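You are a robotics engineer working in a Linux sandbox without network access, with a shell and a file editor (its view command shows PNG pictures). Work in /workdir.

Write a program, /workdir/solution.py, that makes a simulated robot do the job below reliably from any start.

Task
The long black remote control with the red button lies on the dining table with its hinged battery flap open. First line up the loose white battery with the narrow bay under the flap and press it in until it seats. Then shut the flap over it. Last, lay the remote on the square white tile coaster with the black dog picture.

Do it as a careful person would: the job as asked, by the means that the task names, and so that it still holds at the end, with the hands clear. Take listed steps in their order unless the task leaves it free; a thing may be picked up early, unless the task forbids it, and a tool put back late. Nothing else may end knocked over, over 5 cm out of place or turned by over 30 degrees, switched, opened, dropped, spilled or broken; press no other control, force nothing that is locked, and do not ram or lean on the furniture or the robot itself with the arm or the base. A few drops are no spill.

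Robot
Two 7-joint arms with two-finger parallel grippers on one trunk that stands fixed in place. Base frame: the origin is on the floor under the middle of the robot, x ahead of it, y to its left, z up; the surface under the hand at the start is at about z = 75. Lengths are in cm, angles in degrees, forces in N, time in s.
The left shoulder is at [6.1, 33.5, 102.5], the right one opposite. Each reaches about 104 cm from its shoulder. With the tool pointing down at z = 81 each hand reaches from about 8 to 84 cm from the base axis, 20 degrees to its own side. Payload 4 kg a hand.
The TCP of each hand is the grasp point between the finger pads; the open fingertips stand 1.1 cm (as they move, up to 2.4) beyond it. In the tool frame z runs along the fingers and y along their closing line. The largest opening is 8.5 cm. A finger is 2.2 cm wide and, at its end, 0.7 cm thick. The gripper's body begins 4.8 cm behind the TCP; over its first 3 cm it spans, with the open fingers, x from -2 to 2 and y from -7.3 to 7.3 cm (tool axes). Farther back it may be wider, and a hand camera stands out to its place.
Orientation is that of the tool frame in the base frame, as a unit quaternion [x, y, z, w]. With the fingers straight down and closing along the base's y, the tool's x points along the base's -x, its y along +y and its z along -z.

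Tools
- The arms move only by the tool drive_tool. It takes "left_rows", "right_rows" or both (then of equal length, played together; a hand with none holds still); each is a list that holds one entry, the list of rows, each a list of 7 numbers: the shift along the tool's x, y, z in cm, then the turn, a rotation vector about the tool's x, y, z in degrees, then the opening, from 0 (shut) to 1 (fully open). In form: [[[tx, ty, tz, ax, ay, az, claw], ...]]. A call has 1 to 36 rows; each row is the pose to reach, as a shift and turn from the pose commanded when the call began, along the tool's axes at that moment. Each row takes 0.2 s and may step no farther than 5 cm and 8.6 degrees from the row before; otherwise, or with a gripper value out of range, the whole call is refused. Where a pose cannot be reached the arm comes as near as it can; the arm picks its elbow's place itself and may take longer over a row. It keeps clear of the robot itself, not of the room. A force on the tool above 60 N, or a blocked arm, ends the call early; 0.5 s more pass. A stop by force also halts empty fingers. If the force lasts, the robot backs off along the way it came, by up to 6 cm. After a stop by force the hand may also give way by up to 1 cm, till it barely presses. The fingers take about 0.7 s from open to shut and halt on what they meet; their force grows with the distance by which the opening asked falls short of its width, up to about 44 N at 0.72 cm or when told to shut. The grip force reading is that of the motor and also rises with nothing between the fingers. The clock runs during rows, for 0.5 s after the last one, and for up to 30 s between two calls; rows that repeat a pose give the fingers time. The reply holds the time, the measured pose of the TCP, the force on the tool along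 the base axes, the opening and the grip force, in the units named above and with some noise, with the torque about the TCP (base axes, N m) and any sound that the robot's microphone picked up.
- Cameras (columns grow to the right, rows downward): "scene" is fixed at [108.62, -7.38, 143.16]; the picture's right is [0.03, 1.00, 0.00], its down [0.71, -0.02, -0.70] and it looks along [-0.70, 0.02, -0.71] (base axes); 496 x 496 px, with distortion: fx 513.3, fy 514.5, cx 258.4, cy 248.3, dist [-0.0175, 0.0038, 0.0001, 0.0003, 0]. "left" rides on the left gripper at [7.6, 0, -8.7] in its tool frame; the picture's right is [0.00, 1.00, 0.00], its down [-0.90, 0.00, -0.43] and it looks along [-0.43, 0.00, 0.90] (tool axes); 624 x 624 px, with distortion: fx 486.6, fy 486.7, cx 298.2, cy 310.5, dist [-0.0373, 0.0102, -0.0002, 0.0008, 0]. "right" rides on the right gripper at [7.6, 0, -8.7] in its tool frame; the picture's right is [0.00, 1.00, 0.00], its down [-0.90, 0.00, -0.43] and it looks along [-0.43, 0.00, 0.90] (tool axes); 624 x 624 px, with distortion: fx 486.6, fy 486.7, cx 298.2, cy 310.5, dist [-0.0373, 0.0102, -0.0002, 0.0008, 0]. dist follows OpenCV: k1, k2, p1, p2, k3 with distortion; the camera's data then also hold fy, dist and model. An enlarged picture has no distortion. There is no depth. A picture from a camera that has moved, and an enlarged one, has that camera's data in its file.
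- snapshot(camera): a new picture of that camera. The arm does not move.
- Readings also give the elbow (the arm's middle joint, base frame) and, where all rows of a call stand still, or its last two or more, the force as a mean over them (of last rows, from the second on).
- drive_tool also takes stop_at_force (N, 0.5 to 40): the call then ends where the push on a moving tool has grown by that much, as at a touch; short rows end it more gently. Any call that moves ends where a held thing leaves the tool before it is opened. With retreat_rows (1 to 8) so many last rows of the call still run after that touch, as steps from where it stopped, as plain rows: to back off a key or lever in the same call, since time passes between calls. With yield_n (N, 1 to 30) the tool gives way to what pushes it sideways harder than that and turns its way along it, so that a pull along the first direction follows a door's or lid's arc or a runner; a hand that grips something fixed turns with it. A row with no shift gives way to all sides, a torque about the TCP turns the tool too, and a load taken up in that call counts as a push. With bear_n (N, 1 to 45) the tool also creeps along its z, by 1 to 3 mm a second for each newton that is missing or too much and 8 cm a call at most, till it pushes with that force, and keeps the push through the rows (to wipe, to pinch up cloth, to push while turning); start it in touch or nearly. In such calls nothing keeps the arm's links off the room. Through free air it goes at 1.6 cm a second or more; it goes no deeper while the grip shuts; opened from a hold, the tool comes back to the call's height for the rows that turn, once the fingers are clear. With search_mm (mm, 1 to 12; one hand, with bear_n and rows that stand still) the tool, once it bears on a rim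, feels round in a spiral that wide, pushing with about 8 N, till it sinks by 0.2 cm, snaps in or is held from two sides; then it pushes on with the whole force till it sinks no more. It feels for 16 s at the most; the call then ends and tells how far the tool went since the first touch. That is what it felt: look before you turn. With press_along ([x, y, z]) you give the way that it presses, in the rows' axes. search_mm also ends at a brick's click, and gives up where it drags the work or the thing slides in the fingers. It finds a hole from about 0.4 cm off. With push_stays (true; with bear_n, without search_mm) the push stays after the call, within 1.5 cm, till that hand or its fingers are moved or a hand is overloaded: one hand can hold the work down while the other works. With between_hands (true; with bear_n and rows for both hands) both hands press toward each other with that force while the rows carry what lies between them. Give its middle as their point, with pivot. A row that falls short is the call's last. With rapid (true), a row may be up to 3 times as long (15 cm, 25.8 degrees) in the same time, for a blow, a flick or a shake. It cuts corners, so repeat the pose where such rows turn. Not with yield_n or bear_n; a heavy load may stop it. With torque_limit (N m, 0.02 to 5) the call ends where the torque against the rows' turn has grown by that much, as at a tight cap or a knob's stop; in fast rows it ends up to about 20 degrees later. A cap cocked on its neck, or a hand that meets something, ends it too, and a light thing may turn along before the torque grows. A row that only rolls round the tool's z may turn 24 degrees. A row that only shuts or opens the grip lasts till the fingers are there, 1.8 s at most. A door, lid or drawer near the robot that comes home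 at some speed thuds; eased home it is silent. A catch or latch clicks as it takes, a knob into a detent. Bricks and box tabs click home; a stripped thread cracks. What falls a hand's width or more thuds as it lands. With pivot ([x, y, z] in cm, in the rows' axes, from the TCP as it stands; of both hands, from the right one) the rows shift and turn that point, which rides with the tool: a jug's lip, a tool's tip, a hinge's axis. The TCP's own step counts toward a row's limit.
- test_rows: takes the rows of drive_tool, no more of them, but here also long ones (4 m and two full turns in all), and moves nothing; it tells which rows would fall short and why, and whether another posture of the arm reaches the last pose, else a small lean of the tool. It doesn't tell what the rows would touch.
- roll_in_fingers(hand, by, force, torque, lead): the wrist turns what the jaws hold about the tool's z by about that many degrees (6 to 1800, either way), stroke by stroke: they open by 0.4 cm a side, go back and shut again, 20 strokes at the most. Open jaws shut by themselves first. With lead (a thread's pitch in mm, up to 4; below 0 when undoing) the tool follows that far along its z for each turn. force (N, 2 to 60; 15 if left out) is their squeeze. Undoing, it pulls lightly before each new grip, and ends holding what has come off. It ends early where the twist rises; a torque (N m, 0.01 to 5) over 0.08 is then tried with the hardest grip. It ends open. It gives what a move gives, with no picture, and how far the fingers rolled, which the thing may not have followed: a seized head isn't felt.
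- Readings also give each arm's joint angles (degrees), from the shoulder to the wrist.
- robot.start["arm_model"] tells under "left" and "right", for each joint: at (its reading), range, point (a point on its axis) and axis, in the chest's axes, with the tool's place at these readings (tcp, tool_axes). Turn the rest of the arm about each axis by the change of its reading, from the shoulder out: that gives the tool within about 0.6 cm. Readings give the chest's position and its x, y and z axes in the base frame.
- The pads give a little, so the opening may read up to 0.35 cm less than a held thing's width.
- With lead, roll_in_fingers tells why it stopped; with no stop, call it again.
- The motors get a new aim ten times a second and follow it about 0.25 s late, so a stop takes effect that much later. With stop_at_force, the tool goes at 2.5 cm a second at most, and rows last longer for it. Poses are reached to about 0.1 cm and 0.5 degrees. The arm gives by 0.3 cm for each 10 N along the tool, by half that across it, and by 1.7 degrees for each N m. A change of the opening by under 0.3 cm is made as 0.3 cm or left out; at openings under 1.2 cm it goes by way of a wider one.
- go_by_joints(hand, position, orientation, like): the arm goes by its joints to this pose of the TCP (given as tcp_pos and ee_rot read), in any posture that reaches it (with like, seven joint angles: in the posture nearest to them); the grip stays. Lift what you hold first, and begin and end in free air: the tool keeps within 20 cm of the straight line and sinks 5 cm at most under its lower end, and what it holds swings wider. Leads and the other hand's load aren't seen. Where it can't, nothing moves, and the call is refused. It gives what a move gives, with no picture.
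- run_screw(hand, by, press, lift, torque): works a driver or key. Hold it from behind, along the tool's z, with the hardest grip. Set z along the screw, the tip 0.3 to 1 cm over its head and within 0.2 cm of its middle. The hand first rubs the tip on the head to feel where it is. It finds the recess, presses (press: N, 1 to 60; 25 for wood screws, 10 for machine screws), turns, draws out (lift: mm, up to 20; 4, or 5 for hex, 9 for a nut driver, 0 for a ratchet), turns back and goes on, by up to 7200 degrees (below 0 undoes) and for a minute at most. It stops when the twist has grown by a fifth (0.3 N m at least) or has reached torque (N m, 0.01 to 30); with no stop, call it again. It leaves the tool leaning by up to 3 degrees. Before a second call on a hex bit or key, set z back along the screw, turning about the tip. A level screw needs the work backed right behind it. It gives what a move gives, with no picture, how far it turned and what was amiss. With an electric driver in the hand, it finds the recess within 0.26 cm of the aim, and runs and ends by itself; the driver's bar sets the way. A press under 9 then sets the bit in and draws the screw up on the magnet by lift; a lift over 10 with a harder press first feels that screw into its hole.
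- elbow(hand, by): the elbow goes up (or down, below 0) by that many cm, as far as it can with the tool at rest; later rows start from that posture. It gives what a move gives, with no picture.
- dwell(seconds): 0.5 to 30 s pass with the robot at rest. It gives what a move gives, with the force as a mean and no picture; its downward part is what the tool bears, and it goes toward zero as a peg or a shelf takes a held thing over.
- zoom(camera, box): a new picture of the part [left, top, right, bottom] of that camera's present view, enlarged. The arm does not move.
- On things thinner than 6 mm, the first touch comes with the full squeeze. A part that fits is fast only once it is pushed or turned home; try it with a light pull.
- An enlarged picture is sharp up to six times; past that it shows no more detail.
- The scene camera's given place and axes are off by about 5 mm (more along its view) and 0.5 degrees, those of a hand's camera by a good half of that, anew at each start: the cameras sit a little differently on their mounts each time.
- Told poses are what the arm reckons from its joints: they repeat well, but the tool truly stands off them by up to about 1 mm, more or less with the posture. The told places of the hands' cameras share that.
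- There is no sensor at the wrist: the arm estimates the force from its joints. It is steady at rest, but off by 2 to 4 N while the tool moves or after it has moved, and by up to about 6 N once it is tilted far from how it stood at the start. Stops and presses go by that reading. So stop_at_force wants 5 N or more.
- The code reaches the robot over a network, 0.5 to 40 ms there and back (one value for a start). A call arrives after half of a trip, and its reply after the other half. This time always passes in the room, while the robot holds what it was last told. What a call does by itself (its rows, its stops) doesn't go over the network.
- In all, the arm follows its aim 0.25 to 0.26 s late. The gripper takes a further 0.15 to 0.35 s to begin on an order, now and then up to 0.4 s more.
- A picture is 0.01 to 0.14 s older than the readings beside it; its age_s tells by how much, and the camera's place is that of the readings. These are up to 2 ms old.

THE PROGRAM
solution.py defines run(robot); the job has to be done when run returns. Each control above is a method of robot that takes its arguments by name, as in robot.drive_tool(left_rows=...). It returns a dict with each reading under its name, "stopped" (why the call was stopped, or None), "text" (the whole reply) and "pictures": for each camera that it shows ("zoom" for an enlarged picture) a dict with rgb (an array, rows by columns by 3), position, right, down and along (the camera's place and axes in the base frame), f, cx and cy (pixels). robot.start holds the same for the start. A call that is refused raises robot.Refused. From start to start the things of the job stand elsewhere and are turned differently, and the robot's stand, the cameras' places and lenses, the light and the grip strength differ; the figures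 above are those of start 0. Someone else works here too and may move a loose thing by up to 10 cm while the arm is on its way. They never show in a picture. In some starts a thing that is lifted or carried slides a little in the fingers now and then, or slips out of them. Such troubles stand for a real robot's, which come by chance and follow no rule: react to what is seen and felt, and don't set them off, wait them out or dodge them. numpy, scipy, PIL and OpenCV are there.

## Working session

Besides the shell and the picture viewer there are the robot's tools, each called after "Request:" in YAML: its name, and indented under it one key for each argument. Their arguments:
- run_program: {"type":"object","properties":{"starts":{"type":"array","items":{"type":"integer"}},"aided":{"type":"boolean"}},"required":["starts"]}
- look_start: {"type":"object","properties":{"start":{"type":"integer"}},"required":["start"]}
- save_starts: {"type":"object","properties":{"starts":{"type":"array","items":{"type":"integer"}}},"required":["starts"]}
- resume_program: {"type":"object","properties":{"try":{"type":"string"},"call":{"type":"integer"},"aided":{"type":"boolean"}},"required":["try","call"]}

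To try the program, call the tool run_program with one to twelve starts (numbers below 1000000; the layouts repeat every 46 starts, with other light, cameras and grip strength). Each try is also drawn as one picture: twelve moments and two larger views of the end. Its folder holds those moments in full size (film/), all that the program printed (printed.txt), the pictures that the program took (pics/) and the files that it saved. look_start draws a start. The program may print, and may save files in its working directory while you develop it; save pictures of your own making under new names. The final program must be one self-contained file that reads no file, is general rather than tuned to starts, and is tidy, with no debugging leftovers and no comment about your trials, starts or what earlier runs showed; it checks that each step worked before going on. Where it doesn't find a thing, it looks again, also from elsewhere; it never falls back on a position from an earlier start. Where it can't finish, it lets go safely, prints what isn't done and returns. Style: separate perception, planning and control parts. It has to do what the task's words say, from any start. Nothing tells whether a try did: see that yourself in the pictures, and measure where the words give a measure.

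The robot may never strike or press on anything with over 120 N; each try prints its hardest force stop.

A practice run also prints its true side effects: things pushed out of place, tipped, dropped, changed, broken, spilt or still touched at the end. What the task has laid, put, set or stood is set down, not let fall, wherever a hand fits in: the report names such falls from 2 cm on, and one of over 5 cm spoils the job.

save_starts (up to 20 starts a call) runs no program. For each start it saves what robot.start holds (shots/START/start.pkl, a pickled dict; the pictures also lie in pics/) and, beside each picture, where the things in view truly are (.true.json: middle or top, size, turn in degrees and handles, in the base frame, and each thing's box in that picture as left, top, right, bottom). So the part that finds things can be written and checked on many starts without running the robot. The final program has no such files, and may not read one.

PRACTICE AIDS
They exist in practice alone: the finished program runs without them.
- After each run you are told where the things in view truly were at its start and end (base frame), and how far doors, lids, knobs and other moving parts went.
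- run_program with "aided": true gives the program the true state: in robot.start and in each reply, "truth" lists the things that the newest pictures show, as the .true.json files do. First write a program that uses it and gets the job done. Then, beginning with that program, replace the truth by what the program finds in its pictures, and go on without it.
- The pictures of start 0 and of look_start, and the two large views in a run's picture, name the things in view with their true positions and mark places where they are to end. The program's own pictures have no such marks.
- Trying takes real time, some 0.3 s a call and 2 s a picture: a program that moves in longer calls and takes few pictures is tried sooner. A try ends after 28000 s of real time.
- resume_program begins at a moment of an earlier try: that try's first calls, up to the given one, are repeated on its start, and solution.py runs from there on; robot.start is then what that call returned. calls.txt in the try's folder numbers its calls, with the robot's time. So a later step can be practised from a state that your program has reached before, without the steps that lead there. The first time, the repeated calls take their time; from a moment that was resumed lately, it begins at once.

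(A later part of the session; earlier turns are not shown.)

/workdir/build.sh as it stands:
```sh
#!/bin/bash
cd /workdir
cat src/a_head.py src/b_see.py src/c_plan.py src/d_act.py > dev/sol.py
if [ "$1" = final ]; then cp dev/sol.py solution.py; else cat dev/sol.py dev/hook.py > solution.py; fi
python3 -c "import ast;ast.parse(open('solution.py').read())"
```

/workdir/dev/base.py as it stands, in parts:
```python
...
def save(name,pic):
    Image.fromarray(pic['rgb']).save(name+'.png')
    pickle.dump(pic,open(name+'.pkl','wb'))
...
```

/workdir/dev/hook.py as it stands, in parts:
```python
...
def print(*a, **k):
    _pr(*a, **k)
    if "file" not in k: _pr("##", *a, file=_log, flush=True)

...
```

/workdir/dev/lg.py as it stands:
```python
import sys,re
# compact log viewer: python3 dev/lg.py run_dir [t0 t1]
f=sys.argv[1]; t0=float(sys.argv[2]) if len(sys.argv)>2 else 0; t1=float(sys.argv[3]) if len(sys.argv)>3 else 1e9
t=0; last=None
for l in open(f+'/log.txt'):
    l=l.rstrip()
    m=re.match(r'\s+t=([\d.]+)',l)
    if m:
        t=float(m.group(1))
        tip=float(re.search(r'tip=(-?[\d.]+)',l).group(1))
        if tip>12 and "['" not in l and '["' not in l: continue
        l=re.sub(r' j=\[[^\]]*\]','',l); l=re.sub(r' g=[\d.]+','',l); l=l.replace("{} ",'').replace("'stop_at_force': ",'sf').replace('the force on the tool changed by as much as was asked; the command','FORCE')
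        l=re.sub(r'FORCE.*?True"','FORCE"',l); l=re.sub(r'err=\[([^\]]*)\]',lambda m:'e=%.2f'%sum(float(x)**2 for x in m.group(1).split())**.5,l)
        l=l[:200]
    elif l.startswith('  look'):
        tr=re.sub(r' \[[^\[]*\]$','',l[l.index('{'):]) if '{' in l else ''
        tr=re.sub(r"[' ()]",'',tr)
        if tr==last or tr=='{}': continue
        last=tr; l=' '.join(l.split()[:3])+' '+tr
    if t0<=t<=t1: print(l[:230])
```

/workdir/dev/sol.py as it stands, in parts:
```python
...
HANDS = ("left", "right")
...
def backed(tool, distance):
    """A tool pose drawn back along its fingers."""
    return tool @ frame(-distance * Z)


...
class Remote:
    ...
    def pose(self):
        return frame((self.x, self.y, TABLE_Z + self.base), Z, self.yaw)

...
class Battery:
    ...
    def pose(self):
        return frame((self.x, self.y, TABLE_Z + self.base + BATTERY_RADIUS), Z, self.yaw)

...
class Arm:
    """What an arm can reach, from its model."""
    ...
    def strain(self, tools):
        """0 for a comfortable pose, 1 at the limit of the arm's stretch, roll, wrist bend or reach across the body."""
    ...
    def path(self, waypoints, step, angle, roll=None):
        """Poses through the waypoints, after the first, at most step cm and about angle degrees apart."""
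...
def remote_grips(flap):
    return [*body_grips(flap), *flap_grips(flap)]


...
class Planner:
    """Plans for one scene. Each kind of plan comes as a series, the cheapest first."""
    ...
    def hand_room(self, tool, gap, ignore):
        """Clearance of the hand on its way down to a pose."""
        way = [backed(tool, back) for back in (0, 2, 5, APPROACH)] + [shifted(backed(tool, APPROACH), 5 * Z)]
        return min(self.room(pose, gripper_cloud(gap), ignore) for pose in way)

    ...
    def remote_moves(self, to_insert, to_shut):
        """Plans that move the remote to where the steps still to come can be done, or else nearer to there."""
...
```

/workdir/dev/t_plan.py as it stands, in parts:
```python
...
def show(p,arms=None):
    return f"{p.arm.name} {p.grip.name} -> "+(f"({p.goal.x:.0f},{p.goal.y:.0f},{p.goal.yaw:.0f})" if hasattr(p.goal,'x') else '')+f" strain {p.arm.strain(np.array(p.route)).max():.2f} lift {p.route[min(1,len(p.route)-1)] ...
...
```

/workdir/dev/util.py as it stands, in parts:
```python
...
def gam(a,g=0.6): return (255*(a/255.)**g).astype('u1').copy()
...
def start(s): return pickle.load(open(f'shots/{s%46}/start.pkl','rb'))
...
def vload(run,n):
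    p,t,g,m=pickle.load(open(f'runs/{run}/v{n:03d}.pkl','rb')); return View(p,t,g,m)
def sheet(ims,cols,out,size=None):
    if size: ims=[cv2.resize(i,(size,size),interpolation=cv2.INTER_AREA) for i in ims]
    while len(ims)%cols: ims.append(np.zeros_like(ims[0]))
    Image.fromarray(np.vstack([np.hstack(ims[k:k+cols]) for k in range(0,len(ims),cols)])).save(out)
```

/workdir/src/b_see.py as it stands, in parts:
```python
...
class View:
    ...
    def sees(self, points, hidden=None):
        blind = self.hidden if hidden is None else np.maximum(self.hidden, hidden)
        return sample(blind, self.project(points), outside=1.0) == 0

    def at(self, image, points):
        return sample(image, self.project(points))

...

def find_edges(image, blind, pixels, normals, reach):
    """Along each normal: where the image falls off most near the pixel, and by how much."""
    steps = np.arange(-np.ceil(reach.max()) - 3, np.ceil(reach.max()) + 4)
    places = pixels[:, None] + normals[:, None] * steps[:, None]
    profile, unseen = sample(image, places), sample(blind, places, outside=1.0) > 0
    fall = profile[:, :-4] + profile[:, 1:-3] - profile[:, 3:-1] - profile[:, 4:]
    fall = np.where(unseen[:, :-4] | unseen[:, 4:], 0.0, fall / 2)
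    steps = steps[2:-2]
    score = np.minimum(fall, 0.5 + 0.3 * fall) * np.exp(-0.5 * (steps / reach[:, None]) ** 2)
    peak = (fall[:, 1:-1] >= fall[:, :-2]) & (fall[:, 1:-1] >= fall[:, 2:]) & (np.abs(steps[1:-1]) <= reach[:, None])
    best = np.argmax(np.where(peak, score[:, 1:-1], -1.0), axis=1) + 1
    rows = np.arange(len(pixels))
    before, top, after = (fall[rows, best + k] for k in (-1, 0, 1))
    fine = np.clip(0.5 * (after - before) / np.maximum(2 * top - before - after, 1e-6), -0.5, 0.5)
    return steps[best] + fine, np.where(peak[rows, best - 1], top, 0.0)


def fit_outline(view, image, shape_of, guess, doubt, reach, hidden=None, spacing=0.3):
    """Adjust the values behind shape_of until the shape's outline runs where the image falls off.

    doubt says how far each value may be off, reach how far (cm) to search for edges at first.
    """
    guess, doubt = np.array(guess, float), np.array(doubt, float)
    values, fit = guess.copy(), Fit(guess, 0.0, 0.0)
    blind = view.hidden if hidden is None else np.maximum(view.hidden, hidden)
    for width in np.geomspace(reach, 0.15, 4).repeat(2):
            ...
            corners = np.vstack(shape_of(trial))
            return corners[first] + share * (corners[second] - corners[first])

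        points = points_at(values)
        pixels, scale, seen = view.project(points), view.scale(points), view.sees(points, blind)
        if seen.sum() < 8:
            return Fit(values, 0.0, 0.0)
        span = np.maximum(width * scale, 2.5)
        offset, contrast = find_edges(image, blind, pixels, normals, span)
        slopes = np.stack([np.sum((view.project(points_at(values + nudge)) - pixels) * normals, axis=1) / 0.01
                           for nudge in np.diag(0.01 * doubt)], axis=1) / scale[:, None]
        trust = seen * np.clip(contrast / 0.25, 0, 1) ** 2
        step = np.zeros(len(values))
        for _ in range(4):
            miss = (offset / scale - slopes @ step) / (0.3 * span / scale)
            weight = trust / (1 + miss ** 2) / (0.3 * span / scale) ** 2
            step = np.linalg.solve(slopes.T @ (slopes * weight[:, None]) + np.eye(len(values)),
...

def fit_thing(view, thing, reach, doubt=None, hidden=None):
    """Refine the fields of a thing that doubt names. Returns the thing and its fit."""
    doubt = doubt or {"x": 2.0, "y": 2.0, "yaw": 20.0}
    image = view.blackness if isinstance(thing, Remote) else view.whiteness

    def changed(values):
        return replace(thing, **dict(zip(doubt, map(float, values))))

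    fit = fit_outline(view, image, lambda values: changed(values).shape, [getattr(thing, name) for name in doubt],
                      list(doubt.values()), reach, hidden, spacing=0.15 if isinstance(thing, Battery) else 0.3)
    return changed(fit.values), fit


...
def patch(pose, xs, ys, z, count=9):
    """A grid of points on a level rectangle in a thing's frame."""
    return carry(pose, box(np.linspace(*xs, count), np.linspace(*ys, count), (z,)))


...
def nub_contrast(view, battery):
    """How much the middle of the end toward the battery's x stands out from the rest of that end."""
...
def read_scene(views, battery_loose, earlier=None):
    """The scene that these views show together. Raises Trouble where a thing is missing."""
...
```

View /workdir/dev/o.png

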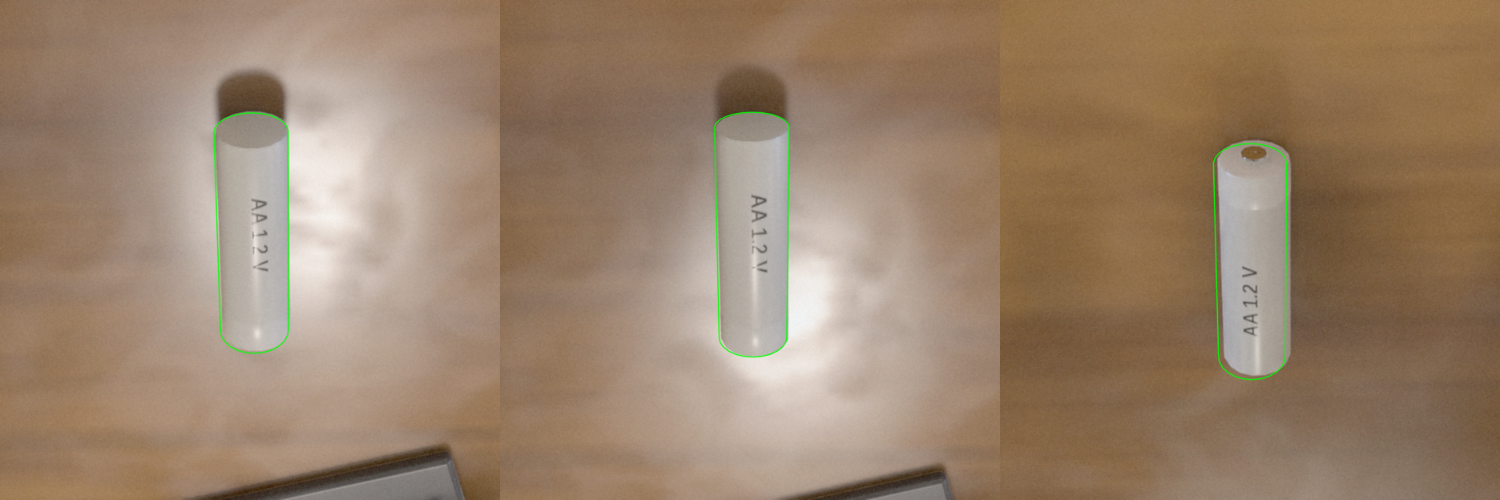

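```bash
cd /workdir && grep -h -i "left the" runs/016*/log.txt | sed -E 's/ j=\[[^]]*\]//' | cut -c1-420 | head -14; python3 dev/lg.py runs/016_start41 | head -12; for r in runs/01[2-6]_*; do [ -f $r/log.txt ] && echo $r $(grep -o "'oaster': ([^)]*)" $r/log.txt | uniq | tr -d ' '); done
```

```text
  t=70.8 l n=24 {} p=[70.88, 13.77, 80.96] err=[ 0.12 -0.04  0.07] 0.7 F=[-1.3, -1.2, 0.9] gap=0.0 g=30.9 tip=3.47 ['stopped in row 23 (left hand): the held thing left the tool; the commanded pose is now the measured one']
  t=429.9 l n=24 {} p=[66.15, 15.84, 80.86] err=[ 0.43 -3.78 -0.05] 40.4 F=[-0.7, -0.4, -0.1] gap=0.0 g=31.2 tip=3.39 ['stopped in row 12 (left hand): the held thing left the tool; the commanded pose is now the measured one']
  t=795.4 l n=24 {'stop_at_force': 12} p=[65.62, 20.98, 80.86] err=[-0.44  5.44  0.03] 58.3 F=[-0.6, -0.4, 1.1] gap=0.0 g=27.8 tip=3.35 ['stopped in row 7 (left hand): the held thing left the tool; the commanded pose is now the measured one']
  t=923.3 l n=9 {} p=[62.23, 27.83, 79.35] err=[ 0.01  1.93 -0.07] 0.4 F=[-0.6, -0.5, -1.1] gap=5.24 g=1.7 tip=2.29 ['stopped in row 6 (left hand): the held thing left the tool; the commanded pose is now the measured one']
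  t=979.0 l n=9 {} p=[64.26, 27.03, 79.64] err=[-0.38  2.67 -0.01] 0.1 F=[-2.2, -0.7, 1.0] gap=5.0 g=1.9 tip=2.45 ['stopped in row 5 (left hand): the held thing left the tool; the commanded pose is now the measured one']
  t=67.0 l n=24 {} p=[87.8, 1.73, 79.66] err=[19.34  1.59 -0.  ] 69.0 F=[-1.8, -0.4, -2.0] gap=0.0 g=16.2 tip=2.53 ['stopped in row 4 (left hand): the held thing left the tool; the commanded pose is now the measured one']
  t=124.0 l n=11 {} p=[64.99, 0.91, 79.63] err=[ 5.12 -0.12 -0.03] 18.0 F=[-0.3, 1.8, -0.6] gap=0.37 g=2.0 tip=2.50 ['stopped in row 5 (left hand): the held thing left the tool; the commanded pose is now the measured one']
  t=69.4 r n=24 {} p=[64.97, -9.92, 79.33] err=[ 0.51  0.57 -0.09] 18.6 F=[-0.8, -0.2, 0.0] gap=4.32 g=2.1 tip=2.16 ['stopped in row 18 (right hand): the held thing left the tool; the commanded pose is now the measured one']
  t=194.3 l n=22 {} p=[63.15, -0.1, 81.0] err=[0.14 0.18 0.05] 0.6 F=[0.7, 1.5, 0.0] gap=0.0 g=30.7 tip=3.49 ['stopped in row 19 (left hand): the held thing left the tool; the commanded pose is now the measured one']
  t=147.8 l n=11 {} p=[58.31, 18.31, 79.38] err=[-1.19  1.91 -0.04] 6.5 F=[0.2, 0.2, 0.2] gap=5.41 g=1.5 tip=2.38 ['stopped in row 7 (left hand): the held thing left the tool; the commanded pose is now the measured one']
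  t=74.1 l n=6 {} p=[67.02, 16.96, 79.86] err=[ 0.02 -0.04  0.04] 0.5 F=[-0.1, 1.1, -0.1] gap=0.0 g=27.0 tip=2.44 ['stopped in row 5 (left hand): the held thing left the tool; the commanded pose is now the measured one']
  t=336.4 l n=6 {} p=[67.02, 16.95, 79.88] err=[ 0.02 -0.05  0.06] 0.2 F=[-1.0, 1.7, 2.0] gap=0.0 g=25.9 tip=2.46 ['stopped in row 5 (left hand): the held thing left the tool; the commanded pose is now the measured one']
  t=778.0 l n=6 {} p=[66.24, 17.03, 80.07] err=[0.07 0.03 0.12] 0.4 F=[-0.4, 4.7, -0.1] gap=0.0 g=24.4 tip=2.57 ['stopped in row 6 (left hand): the held thing left the tool; the commanded pose is now the measured one']
look 3 right {ontrol:[86.6,-0.5,76.0],0.0,0,yflap:118.0,oaster:[57.1,-3.0,75.4],-20.0,0,attery:[68.1,15.0,75.7],-180.0,0}
    read_scene R[86.8, -0.36, 0.13, 114.97, 0.0] B[68.25, 15.08, 0.33, 0.0] C[57.32, -2.94, 69.75] views [3, 4, 5, 6, 7]
PLAN left ('look', 0, 8, 0, 0) None [[68.7, 15.1, 86.0]]
  t=43.4 l n=5 p=[68.66, 15.08, 85.99] e=0.01 0.3 F=[0.2, 1.5, 1.1] gap=8.52 tip=9.88
    refind_battery 9 B[68.15, 15.01, 0.14, 0.0] m0.97 s1.00
    nub_contrast 0.115
## Moving the battery with the left hand.
PLAN left ('battery', 180, 0, 0) B[67.0, 17.0, 180.0, 0.0] [[68.2, 15.0, 77.8], [68.2, 15.0, 79.8], [67.6, 16.0, 79.8], [67.0, 17.0, 79.8], [67.0, 17.0, 77.8]]
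  t=63.1 l n=5 p=[68.18, 15.05, 86.87] e=0.07 0.2 F=[-1.4, 2.5, 0.7] gap=2.75 tip=9.52
    refind_battery 10 B[68.03, 15.02, -179.95, 0.0] m0.97 s1.00
  t=65.3 l n=8 p=[68.05, 15.03, 80.34] e=0.03 0.2 F=[-1.2, 1.9, 0.2] gap=2.75 tip=2.99
    refind_battery 11 B[68.05, 15.01, -179.93, 0.0] m0.97 s1.00
runs/013_start9
runs/014_start9 'oaster':([56.1,-37.4,75.4],30.0,0)
runs/015_start0 'oaster':([58.0,-29.5,75.4],-166.0,0)
runs/015_start2 'oaster':([57.8,3.2,75.4],127.0,0)
runs/015_start26 'oaster':([59.4,-31.5,75.4],-88.0,0)
runs/016_start12 'oaster':([56.6,-5.3,75.4],-151.0,0)
runs/016_start13 'oaster':([60.0,-28.1,75.4],21.0,0)
runs/016_start26 'oaster':([59.4,-31.5,75.4],-88.0,0)
runs/016_start29 'oaster':([64.2,-33.9,75.4],-157.0,0)
runs/016_start3 'oaster':([60.5,-34.4,75.4],86.0,0)
runs/016_start37 'oaster':([63.0,-12.5,75.4],107.0,0)
runs/016_start41 'oaster':([57.1,-3.0,75.4],-20.0,0)
runs/016_start8 'oaster':([64.4,-18.2,75.4],54.0,0)Traceback (most recent call last):
  File "/workdir/dev/lg.py", line 20, in <module>
    if t0<=t<=t1: print(l[:230])
                  ~~~~~^^^^^^^^^
BrokenPipeError: [Errno 32] Broken pipe
```

```bash
cd /workdir && cat > dev/t41.py <<'E'
from t_plan import *
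run,ns=sys.argv[1],range(3,8); s=int(run.split('start')[1])
vs=[vload(run,n) for n in ns]; sc=read_scene(vs,True); sc=replace(sc,battery=replace(sc.battery,yaw=180))
d=start(s); arms=[Arm(d,h) for h in HANDS]; P=Planner(arms,sc,Counter())
print(sc.remote,[ (a.shoulder.round(1),round(a.span,1)) for a in arms])
for arm in arms:
  for g in remote_grips(117):
    tool=sc.remote.pose@g.hold; st=arm.strain(np.array([tool,backed(tool,4.)])).max()
    if st<1.35: print(arm.name,g.name,round(st,2),round(P.hand_room(tool,g.opening,{'remote'}),2))
print([show(p) for p in itertools.islice(P.remote_moves(True,True),5)])
c=sc.clutter; h=np.zeros((75,130)); np.maximum.at(h,((c[:,0]-35).astype(int),(c[:,1]+65).astype(int)),c[:,2]-75)
im=cv2.applyColorMap((h*15).astype('u1'),cv2.COLORMAP_JET)[...,::-1]; im=cv2.resize(im,None,fx=6,fy=6,interpolation=0)
for t in (sc.remote,sc.battery,sc.coaster):
    for p in t.shape: cv2.polylines(im,[cv2.convexHull(((p[:,[1,0]]+(65.5,-34.5))*6).astype('i4'))],True,(255,255,255))
im=im[::-1,::-1]
Image.fromarray(np.hstack([im,cv2.resize(vs[-1].rgb,(450,450))])).save('dev/o.png')
E
python3 dev/t41.py 016_start41
```

```text
Remote(x=86.8015148566898, y=-0.35974638294034117, yaw=0.12974886848435774, flap=114.97229676407481, base=0.0) [(array([  5.9,  33.5, 102.5]), np.float64(72.0)), (array([  5.8, -33.5, 102.5]), np.float64(72.0))]
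left ('flap', 1, 25) 0.69 2.5
left ('flap', 1, 35) 0.14 2.5
left ('flap', 1, 45) 0.01 2.5
right ('flap', 1, 35) 1.22 2.5
right ('flap', 1, 45) 0.64 2.5
[]
```

View /workdir/dev/o.png

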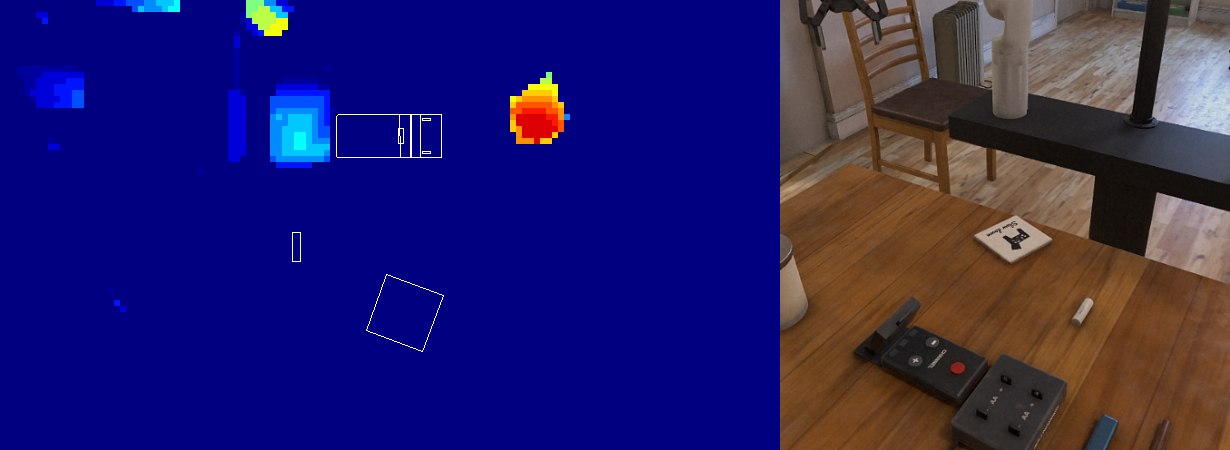

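```bash
cd /workdir && grep -l "coaster is not" runs/016*/printed.txt; ls runs/016_start12 | grep -v pkl; python3 dev/lg.py runs/016_start12 780 900 | grep -E "look|##|read_scene|PLAN|left the" | cut -c1-200;  python3 dev/lg.py runs/016_start12 1000 2000 | grep -E "look|read_scene" | cut -c1-200
```

```text
calls.txt
film
film.png
log.txt
pics
printed.txt
solution.py
look 105 left {ontrol:[63.0,31.1,76.0],15.0,0,yflap:118.2,oaster:[56.6,-5.3,75.4],-151.0,0,attery:[65.3,22.7,78.9],15.0,3}
look 106 left {ontrol:[63.0,31.1,76.0],15.0,0,yflap:118.2,oaster:[56.6,-5.3,75.4],-151.0,0,attery:[64.6,24.6,78.2],17.0,2}
  t=795.4 l n=24 {sf12} p=[65.62, 20.98, 80.86] e=5.46 58.3 F=[-0.6, -0.4, 1.1] gap=0.0 tip=3.35 ['stopped in row 7 (left hand): the held thing left the tool; the commanded pose is now the measured on
## Trouble: the thing slipped out of the fingers.
look 107 left {ontrol:[63.0,31.2,76.0],15.0,0,yflap:118.2,oaster:[56.6,-5.3,75.4],-151.0,0}
    read_scene R[63.12, 30.87, 15.3, 117.08, 0.0] B[84.79, -12.41, 39.12, 0.0] C[56.68, -5.45, 28.97] views [107, 108, 109, 110, 111]
PLAN right ('look', 180, 14, 180, 45) None [[74.5, -20.7, 83.2]]
look 113 right {ontrol:[63.0,31.2,76.0],15.0,0,yflap:118.2,oaster:[56.6,-5.3,75.4],-151.0,0,attery:[84.7,-12.3,75.7],37.0,12}
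## Moving the remote control with the left hand.
PLAN left ('body', 3.0, -90, 0) R[63.0, 27.0, 15.0, 117.08, 0.0] [[62.3, 33.8, 76.9], [62.3, 33.8, 79.4], [62.3, 31.8, 79.4], [62.2, 29.9, 79.4], [62.2, 29.9, 76.9]]
look 114 left {ontrol:[63.0,31.2,76.0],15.0,0,yflap:118.2,oaster:[56.6,-5.3,75.4],-151.0,0}
look 116 left {ontrol:[63.0,27.1,76.0],15.0,0,yflap:118.3,oaster:[56.6,-5.3,75.4],-151.0,0}
    read_scene R[65.89, 27.4, 17.26, 118.22, 0.0] B[84.78, -12.42, 38.84, 0.0] C[56.68, -5.46, 28.94] views [130, 131, 132, 133, 134]
look 136 left {ontrol:[65.7,27.7,76.0],18.0,0,yflap:119.2,oaster:[56.6,-5.3,75.4],-151.0,0,attery:[83.1,72.1,76.1],180.0,11}
```

```bash
cd /workdir && python3 - <<'E'
import json,glob,collections
c=collections.defaultdict(list)
for f in sorted(glob.glob('shots/*/pics/*.true.json')):
    for t in json.load(open(f))['things']:
        if 'centre' in t: c[t['name']].append((f.split('/')[1],f.split('_')[1][:5],t['centre'],t.get('size')))
for k,v in c.items():
    ys=[x[2] for x in v]; import numpy as np
    print(k,len(v),np.min(ys,0),np.max(ys,0),v[0][3])
print([x for x in c['battery'] if x[2][1]>30])
E
python3 - <<'E'
import sys; sys.path.insert(0,'/workdir/dev')
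import os; os.chdir('/workdir')
from util import *
ims=[gam(vload('016_start12',n).rgb,0.7) for n in (136,)]
for r in ('016_start41','016_start37'):
  for n in range(3,8):
    v=vload(r,n)
    if v.tool is not None and v.sees(np.array([[83,60.,76]]))[0]: ims.append(gam(v.rgb,0.7)); print(r,n)
sheet(ims[:4],min(4,len(ims)),'dev/o.png',450)
E
```

```text
remote control 138 [ 55.5 -10.9  76. ] [93.8 14.  76. ] [7.2, 17.5, 2.0]
remote control battery flap 138 [ 54.2 -11.6  80.2] [94.  11.8 80.2] None
tile coaster 138 [ 56.1 -43.3  75.4] [73.8  3.2 75.4] [10.0, 10.0, 0.8]
remote control channel down button 96 [ 55.  -11.6  77.2] [85.1 14.6 77.2] None
remote control channel up button 96 [ 54.2 -11.9  77.2] [85.7 15.8 77.2] None
remote control power button 93 [ 52.9 -17.1  77.2] [87.9 18.8 77.2] None
candle lid 66 [ 90.  -25.   85.2] [ 95.  -15.   85.2] [9.8, 9.8, 2.0]
jar candle 45 [ 90. -25.  80.] [ 90. -15.  80.] [9.2, 9.2, 10.0]
battery 138 [68.1 15.  75.7] [73.1 25.  75.7] [4.9, 1.4, 1.4]
back charger bay 57 [88.8 12.5 78.6] [88.8 22.5 78.6] None
front charger bay 63 [88.8 16.7 78.6] [93.8 26.7 78.6] None
battery charger 57 [88.  14.2 76.5] [93.  24.2 76.5] [12.0, 9.5, 3.0]
candle snuffer 18 [90.8 31.  76.6] [90.8 41.  76.6] [3.2, 21.6, 3.1]
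arc lighter 15 [93.3 25.  75.7] [93.3 35.  75.7] [2.2, 20.6, 1.4]
lighter switch 12 [91.2 25.  76.7] [91.2 30.  76.7] None
battery tester test button 3 [79.6 53.  77.2] [79.6 53.  77.2] None
battery tester 6 [83.  53.  76.6] [83.  58.  76.6] [9.0, 11.0, 3.2]
[]
```

View /workdir/dev/o.png

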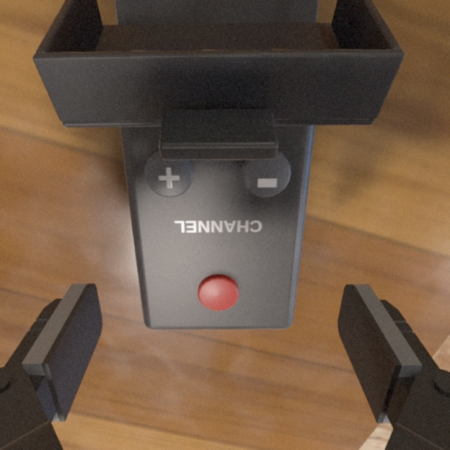

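```bash
cd /workdir && cp -r src dev/src_016 && python3 - <<'E'
import sys; sys.path.insert(0,'/workdir/dev'); from sub import sub
sub('b_see.py',
('''def find_edges(image, blind, pixels, normals, reach):
    """Along each normal: where the image falls off most near the pixel, and by how much."""''',
'''def find_edges(image, blind, pixels, normals, reach, either_way):
    """Along each normal: where the image falls off (or, either way, changes) most near the pixel, and by how much."""'''),
('''    fall = np.where(unseen[:, :-4] | unseen[:, 4:], 0.0, fall / 2)
''','''    fall = np.where(unseen[:, :-4] | unseen[:, 4:], 0.0, np.abs(fall) if either_way else fall / 2)
'''),
('def fit_outline(view, image, shape_of, guess, doubt, reach, hidden=None, spacing=0.3):','def fit_outline(view, image, shape_of, guess, doubt, reach, hidden=None, spacing=0.3, either_way=False):'),
('find_edges(image, blind, pixels, normals, span)','find_edges(image, blind, pixels, normals, span, either_way)'),
('def fit_thing(view, thing, reach, doubt=None, hidden=None):','def fit_thing(view, thing, reach, doubt=None, hidden=None, either_way=False):'),
('''reach, hidden, spacing=0.15 if isinstance(thing, Battery) else 0.3)''','''reach, hidden, 0.15 if isinstance(thing, Battery) else 0.3, either_way)'''),
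)
E
./build.sh && python3 - <<'E'
import sys; sys.path.insert(0,'/workdir/dev')
from util import *
for n in (61,68,75):
    v=vload('016_start12',n)
    for g in (Battery(66.03,15.4,88.3),Battery(66.3,15.0,91),Battery(65.7,15.5,86),Battery(68.5,15.5,86),Battery(66.2,18.5,86),Battery(63,12.5,16)):
        out=[]
        for reach,ew in ((1.2,False),(0.7,True)):
            b,f=fit_thing(v,g,reach,either_way=ew)
            ins=patch(b.pose,(-2,2),(-.25,.25),0.2)
            out.append(f'({b.x:.2f},{b.y:.2f},{b.yaw:.1f}) m{f.match:.2f} w{np.median(v.at(v.warmth,ins)):.2f}')
        print(n,*out, round(nub_contrast(v,replace(b,yaw=b.yaw+180*(n!=75))),2))
E
```

```text
61 (65.91,15.05,89.3) m0.14 w0.10 (65.97,15.05,89.3) m0.96 w0.12 0.05
61 (67.37,14.37,89.0) m0.00 w0.24 (65.97,15.05,89.3) m0.96 w0.12 0.05
61 (65.22,15.17,68.9) m0.17 w0.10 (65.97,15.05,89.3) m0.96 w0.12 0.05
61 (67.37,14.38,89.0) m0.00 w0.24 (68.51,15.08,80.8) m0.00 w0.43 0.06
61 (66.08,18.91,85.6) m0.04 w0.39 (65.96,18.82,90.8) m0.30 w0.38 0.19
61 (62.87,13.23,0.4) m0.00 w0.29 (62.87,13.11,3.9) m0.05 w0.30 0.06
68 (65.93,15.10,90.6) m0.32 w0.11 (65.97,15.09,89.1) m0.96 w0.12 0.07
68 (66.67,14.94,69.3) m0.23 w0.17 (65.97,15.09,89.1) m0.96 w0.12 0.07
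68 (65.26,14.95,109.9) m0.28 w0.07 (65.97,15.09,89.1) m0.96 w0.12 0.07
68 (67.37,14.64,88.8) m0.00 w0.30 (68.60,15.59,82.4) m0.09 w0.46 0.05
68 (65.34,18.86,105.6) m0.00 w0.19 (65.97,18.67,90.8) m0.18 w0.19 0.38
68 (64.18,12.93,6.7) m0.11 w0.43 (62.93,12.05,9.7) m0.36 w0.65 0.05
75 (66.10,15.19,89.4) m0.97 w0.13 (66.10,15.19,89.4) m0.97 w0.13 1.63
75 (66.10,15.19,89.4) m0.97 w0.13 (66.10,15.19,89.4) m0.97 w0.13 1.63
75 (66.10,15.19,89.4) m0.97 w0.13 (66.10,15.19,89.4) m0.97 w0.13 1.63
75 (68.64,15.51,77.4) m0.00 w0.95 (68.37,15.76,87.8) m0.41 w0.96 0.04
75 (66.12,17.08,89.4) m0.14 w0.16 (66.11,17.74,90.0) m0.37 w0.88 0.05
75 (64.39,12.88,7.8) m0.14 w0.87 (62.95,12.37,11.3) m0.55 w0.90 1.36
```

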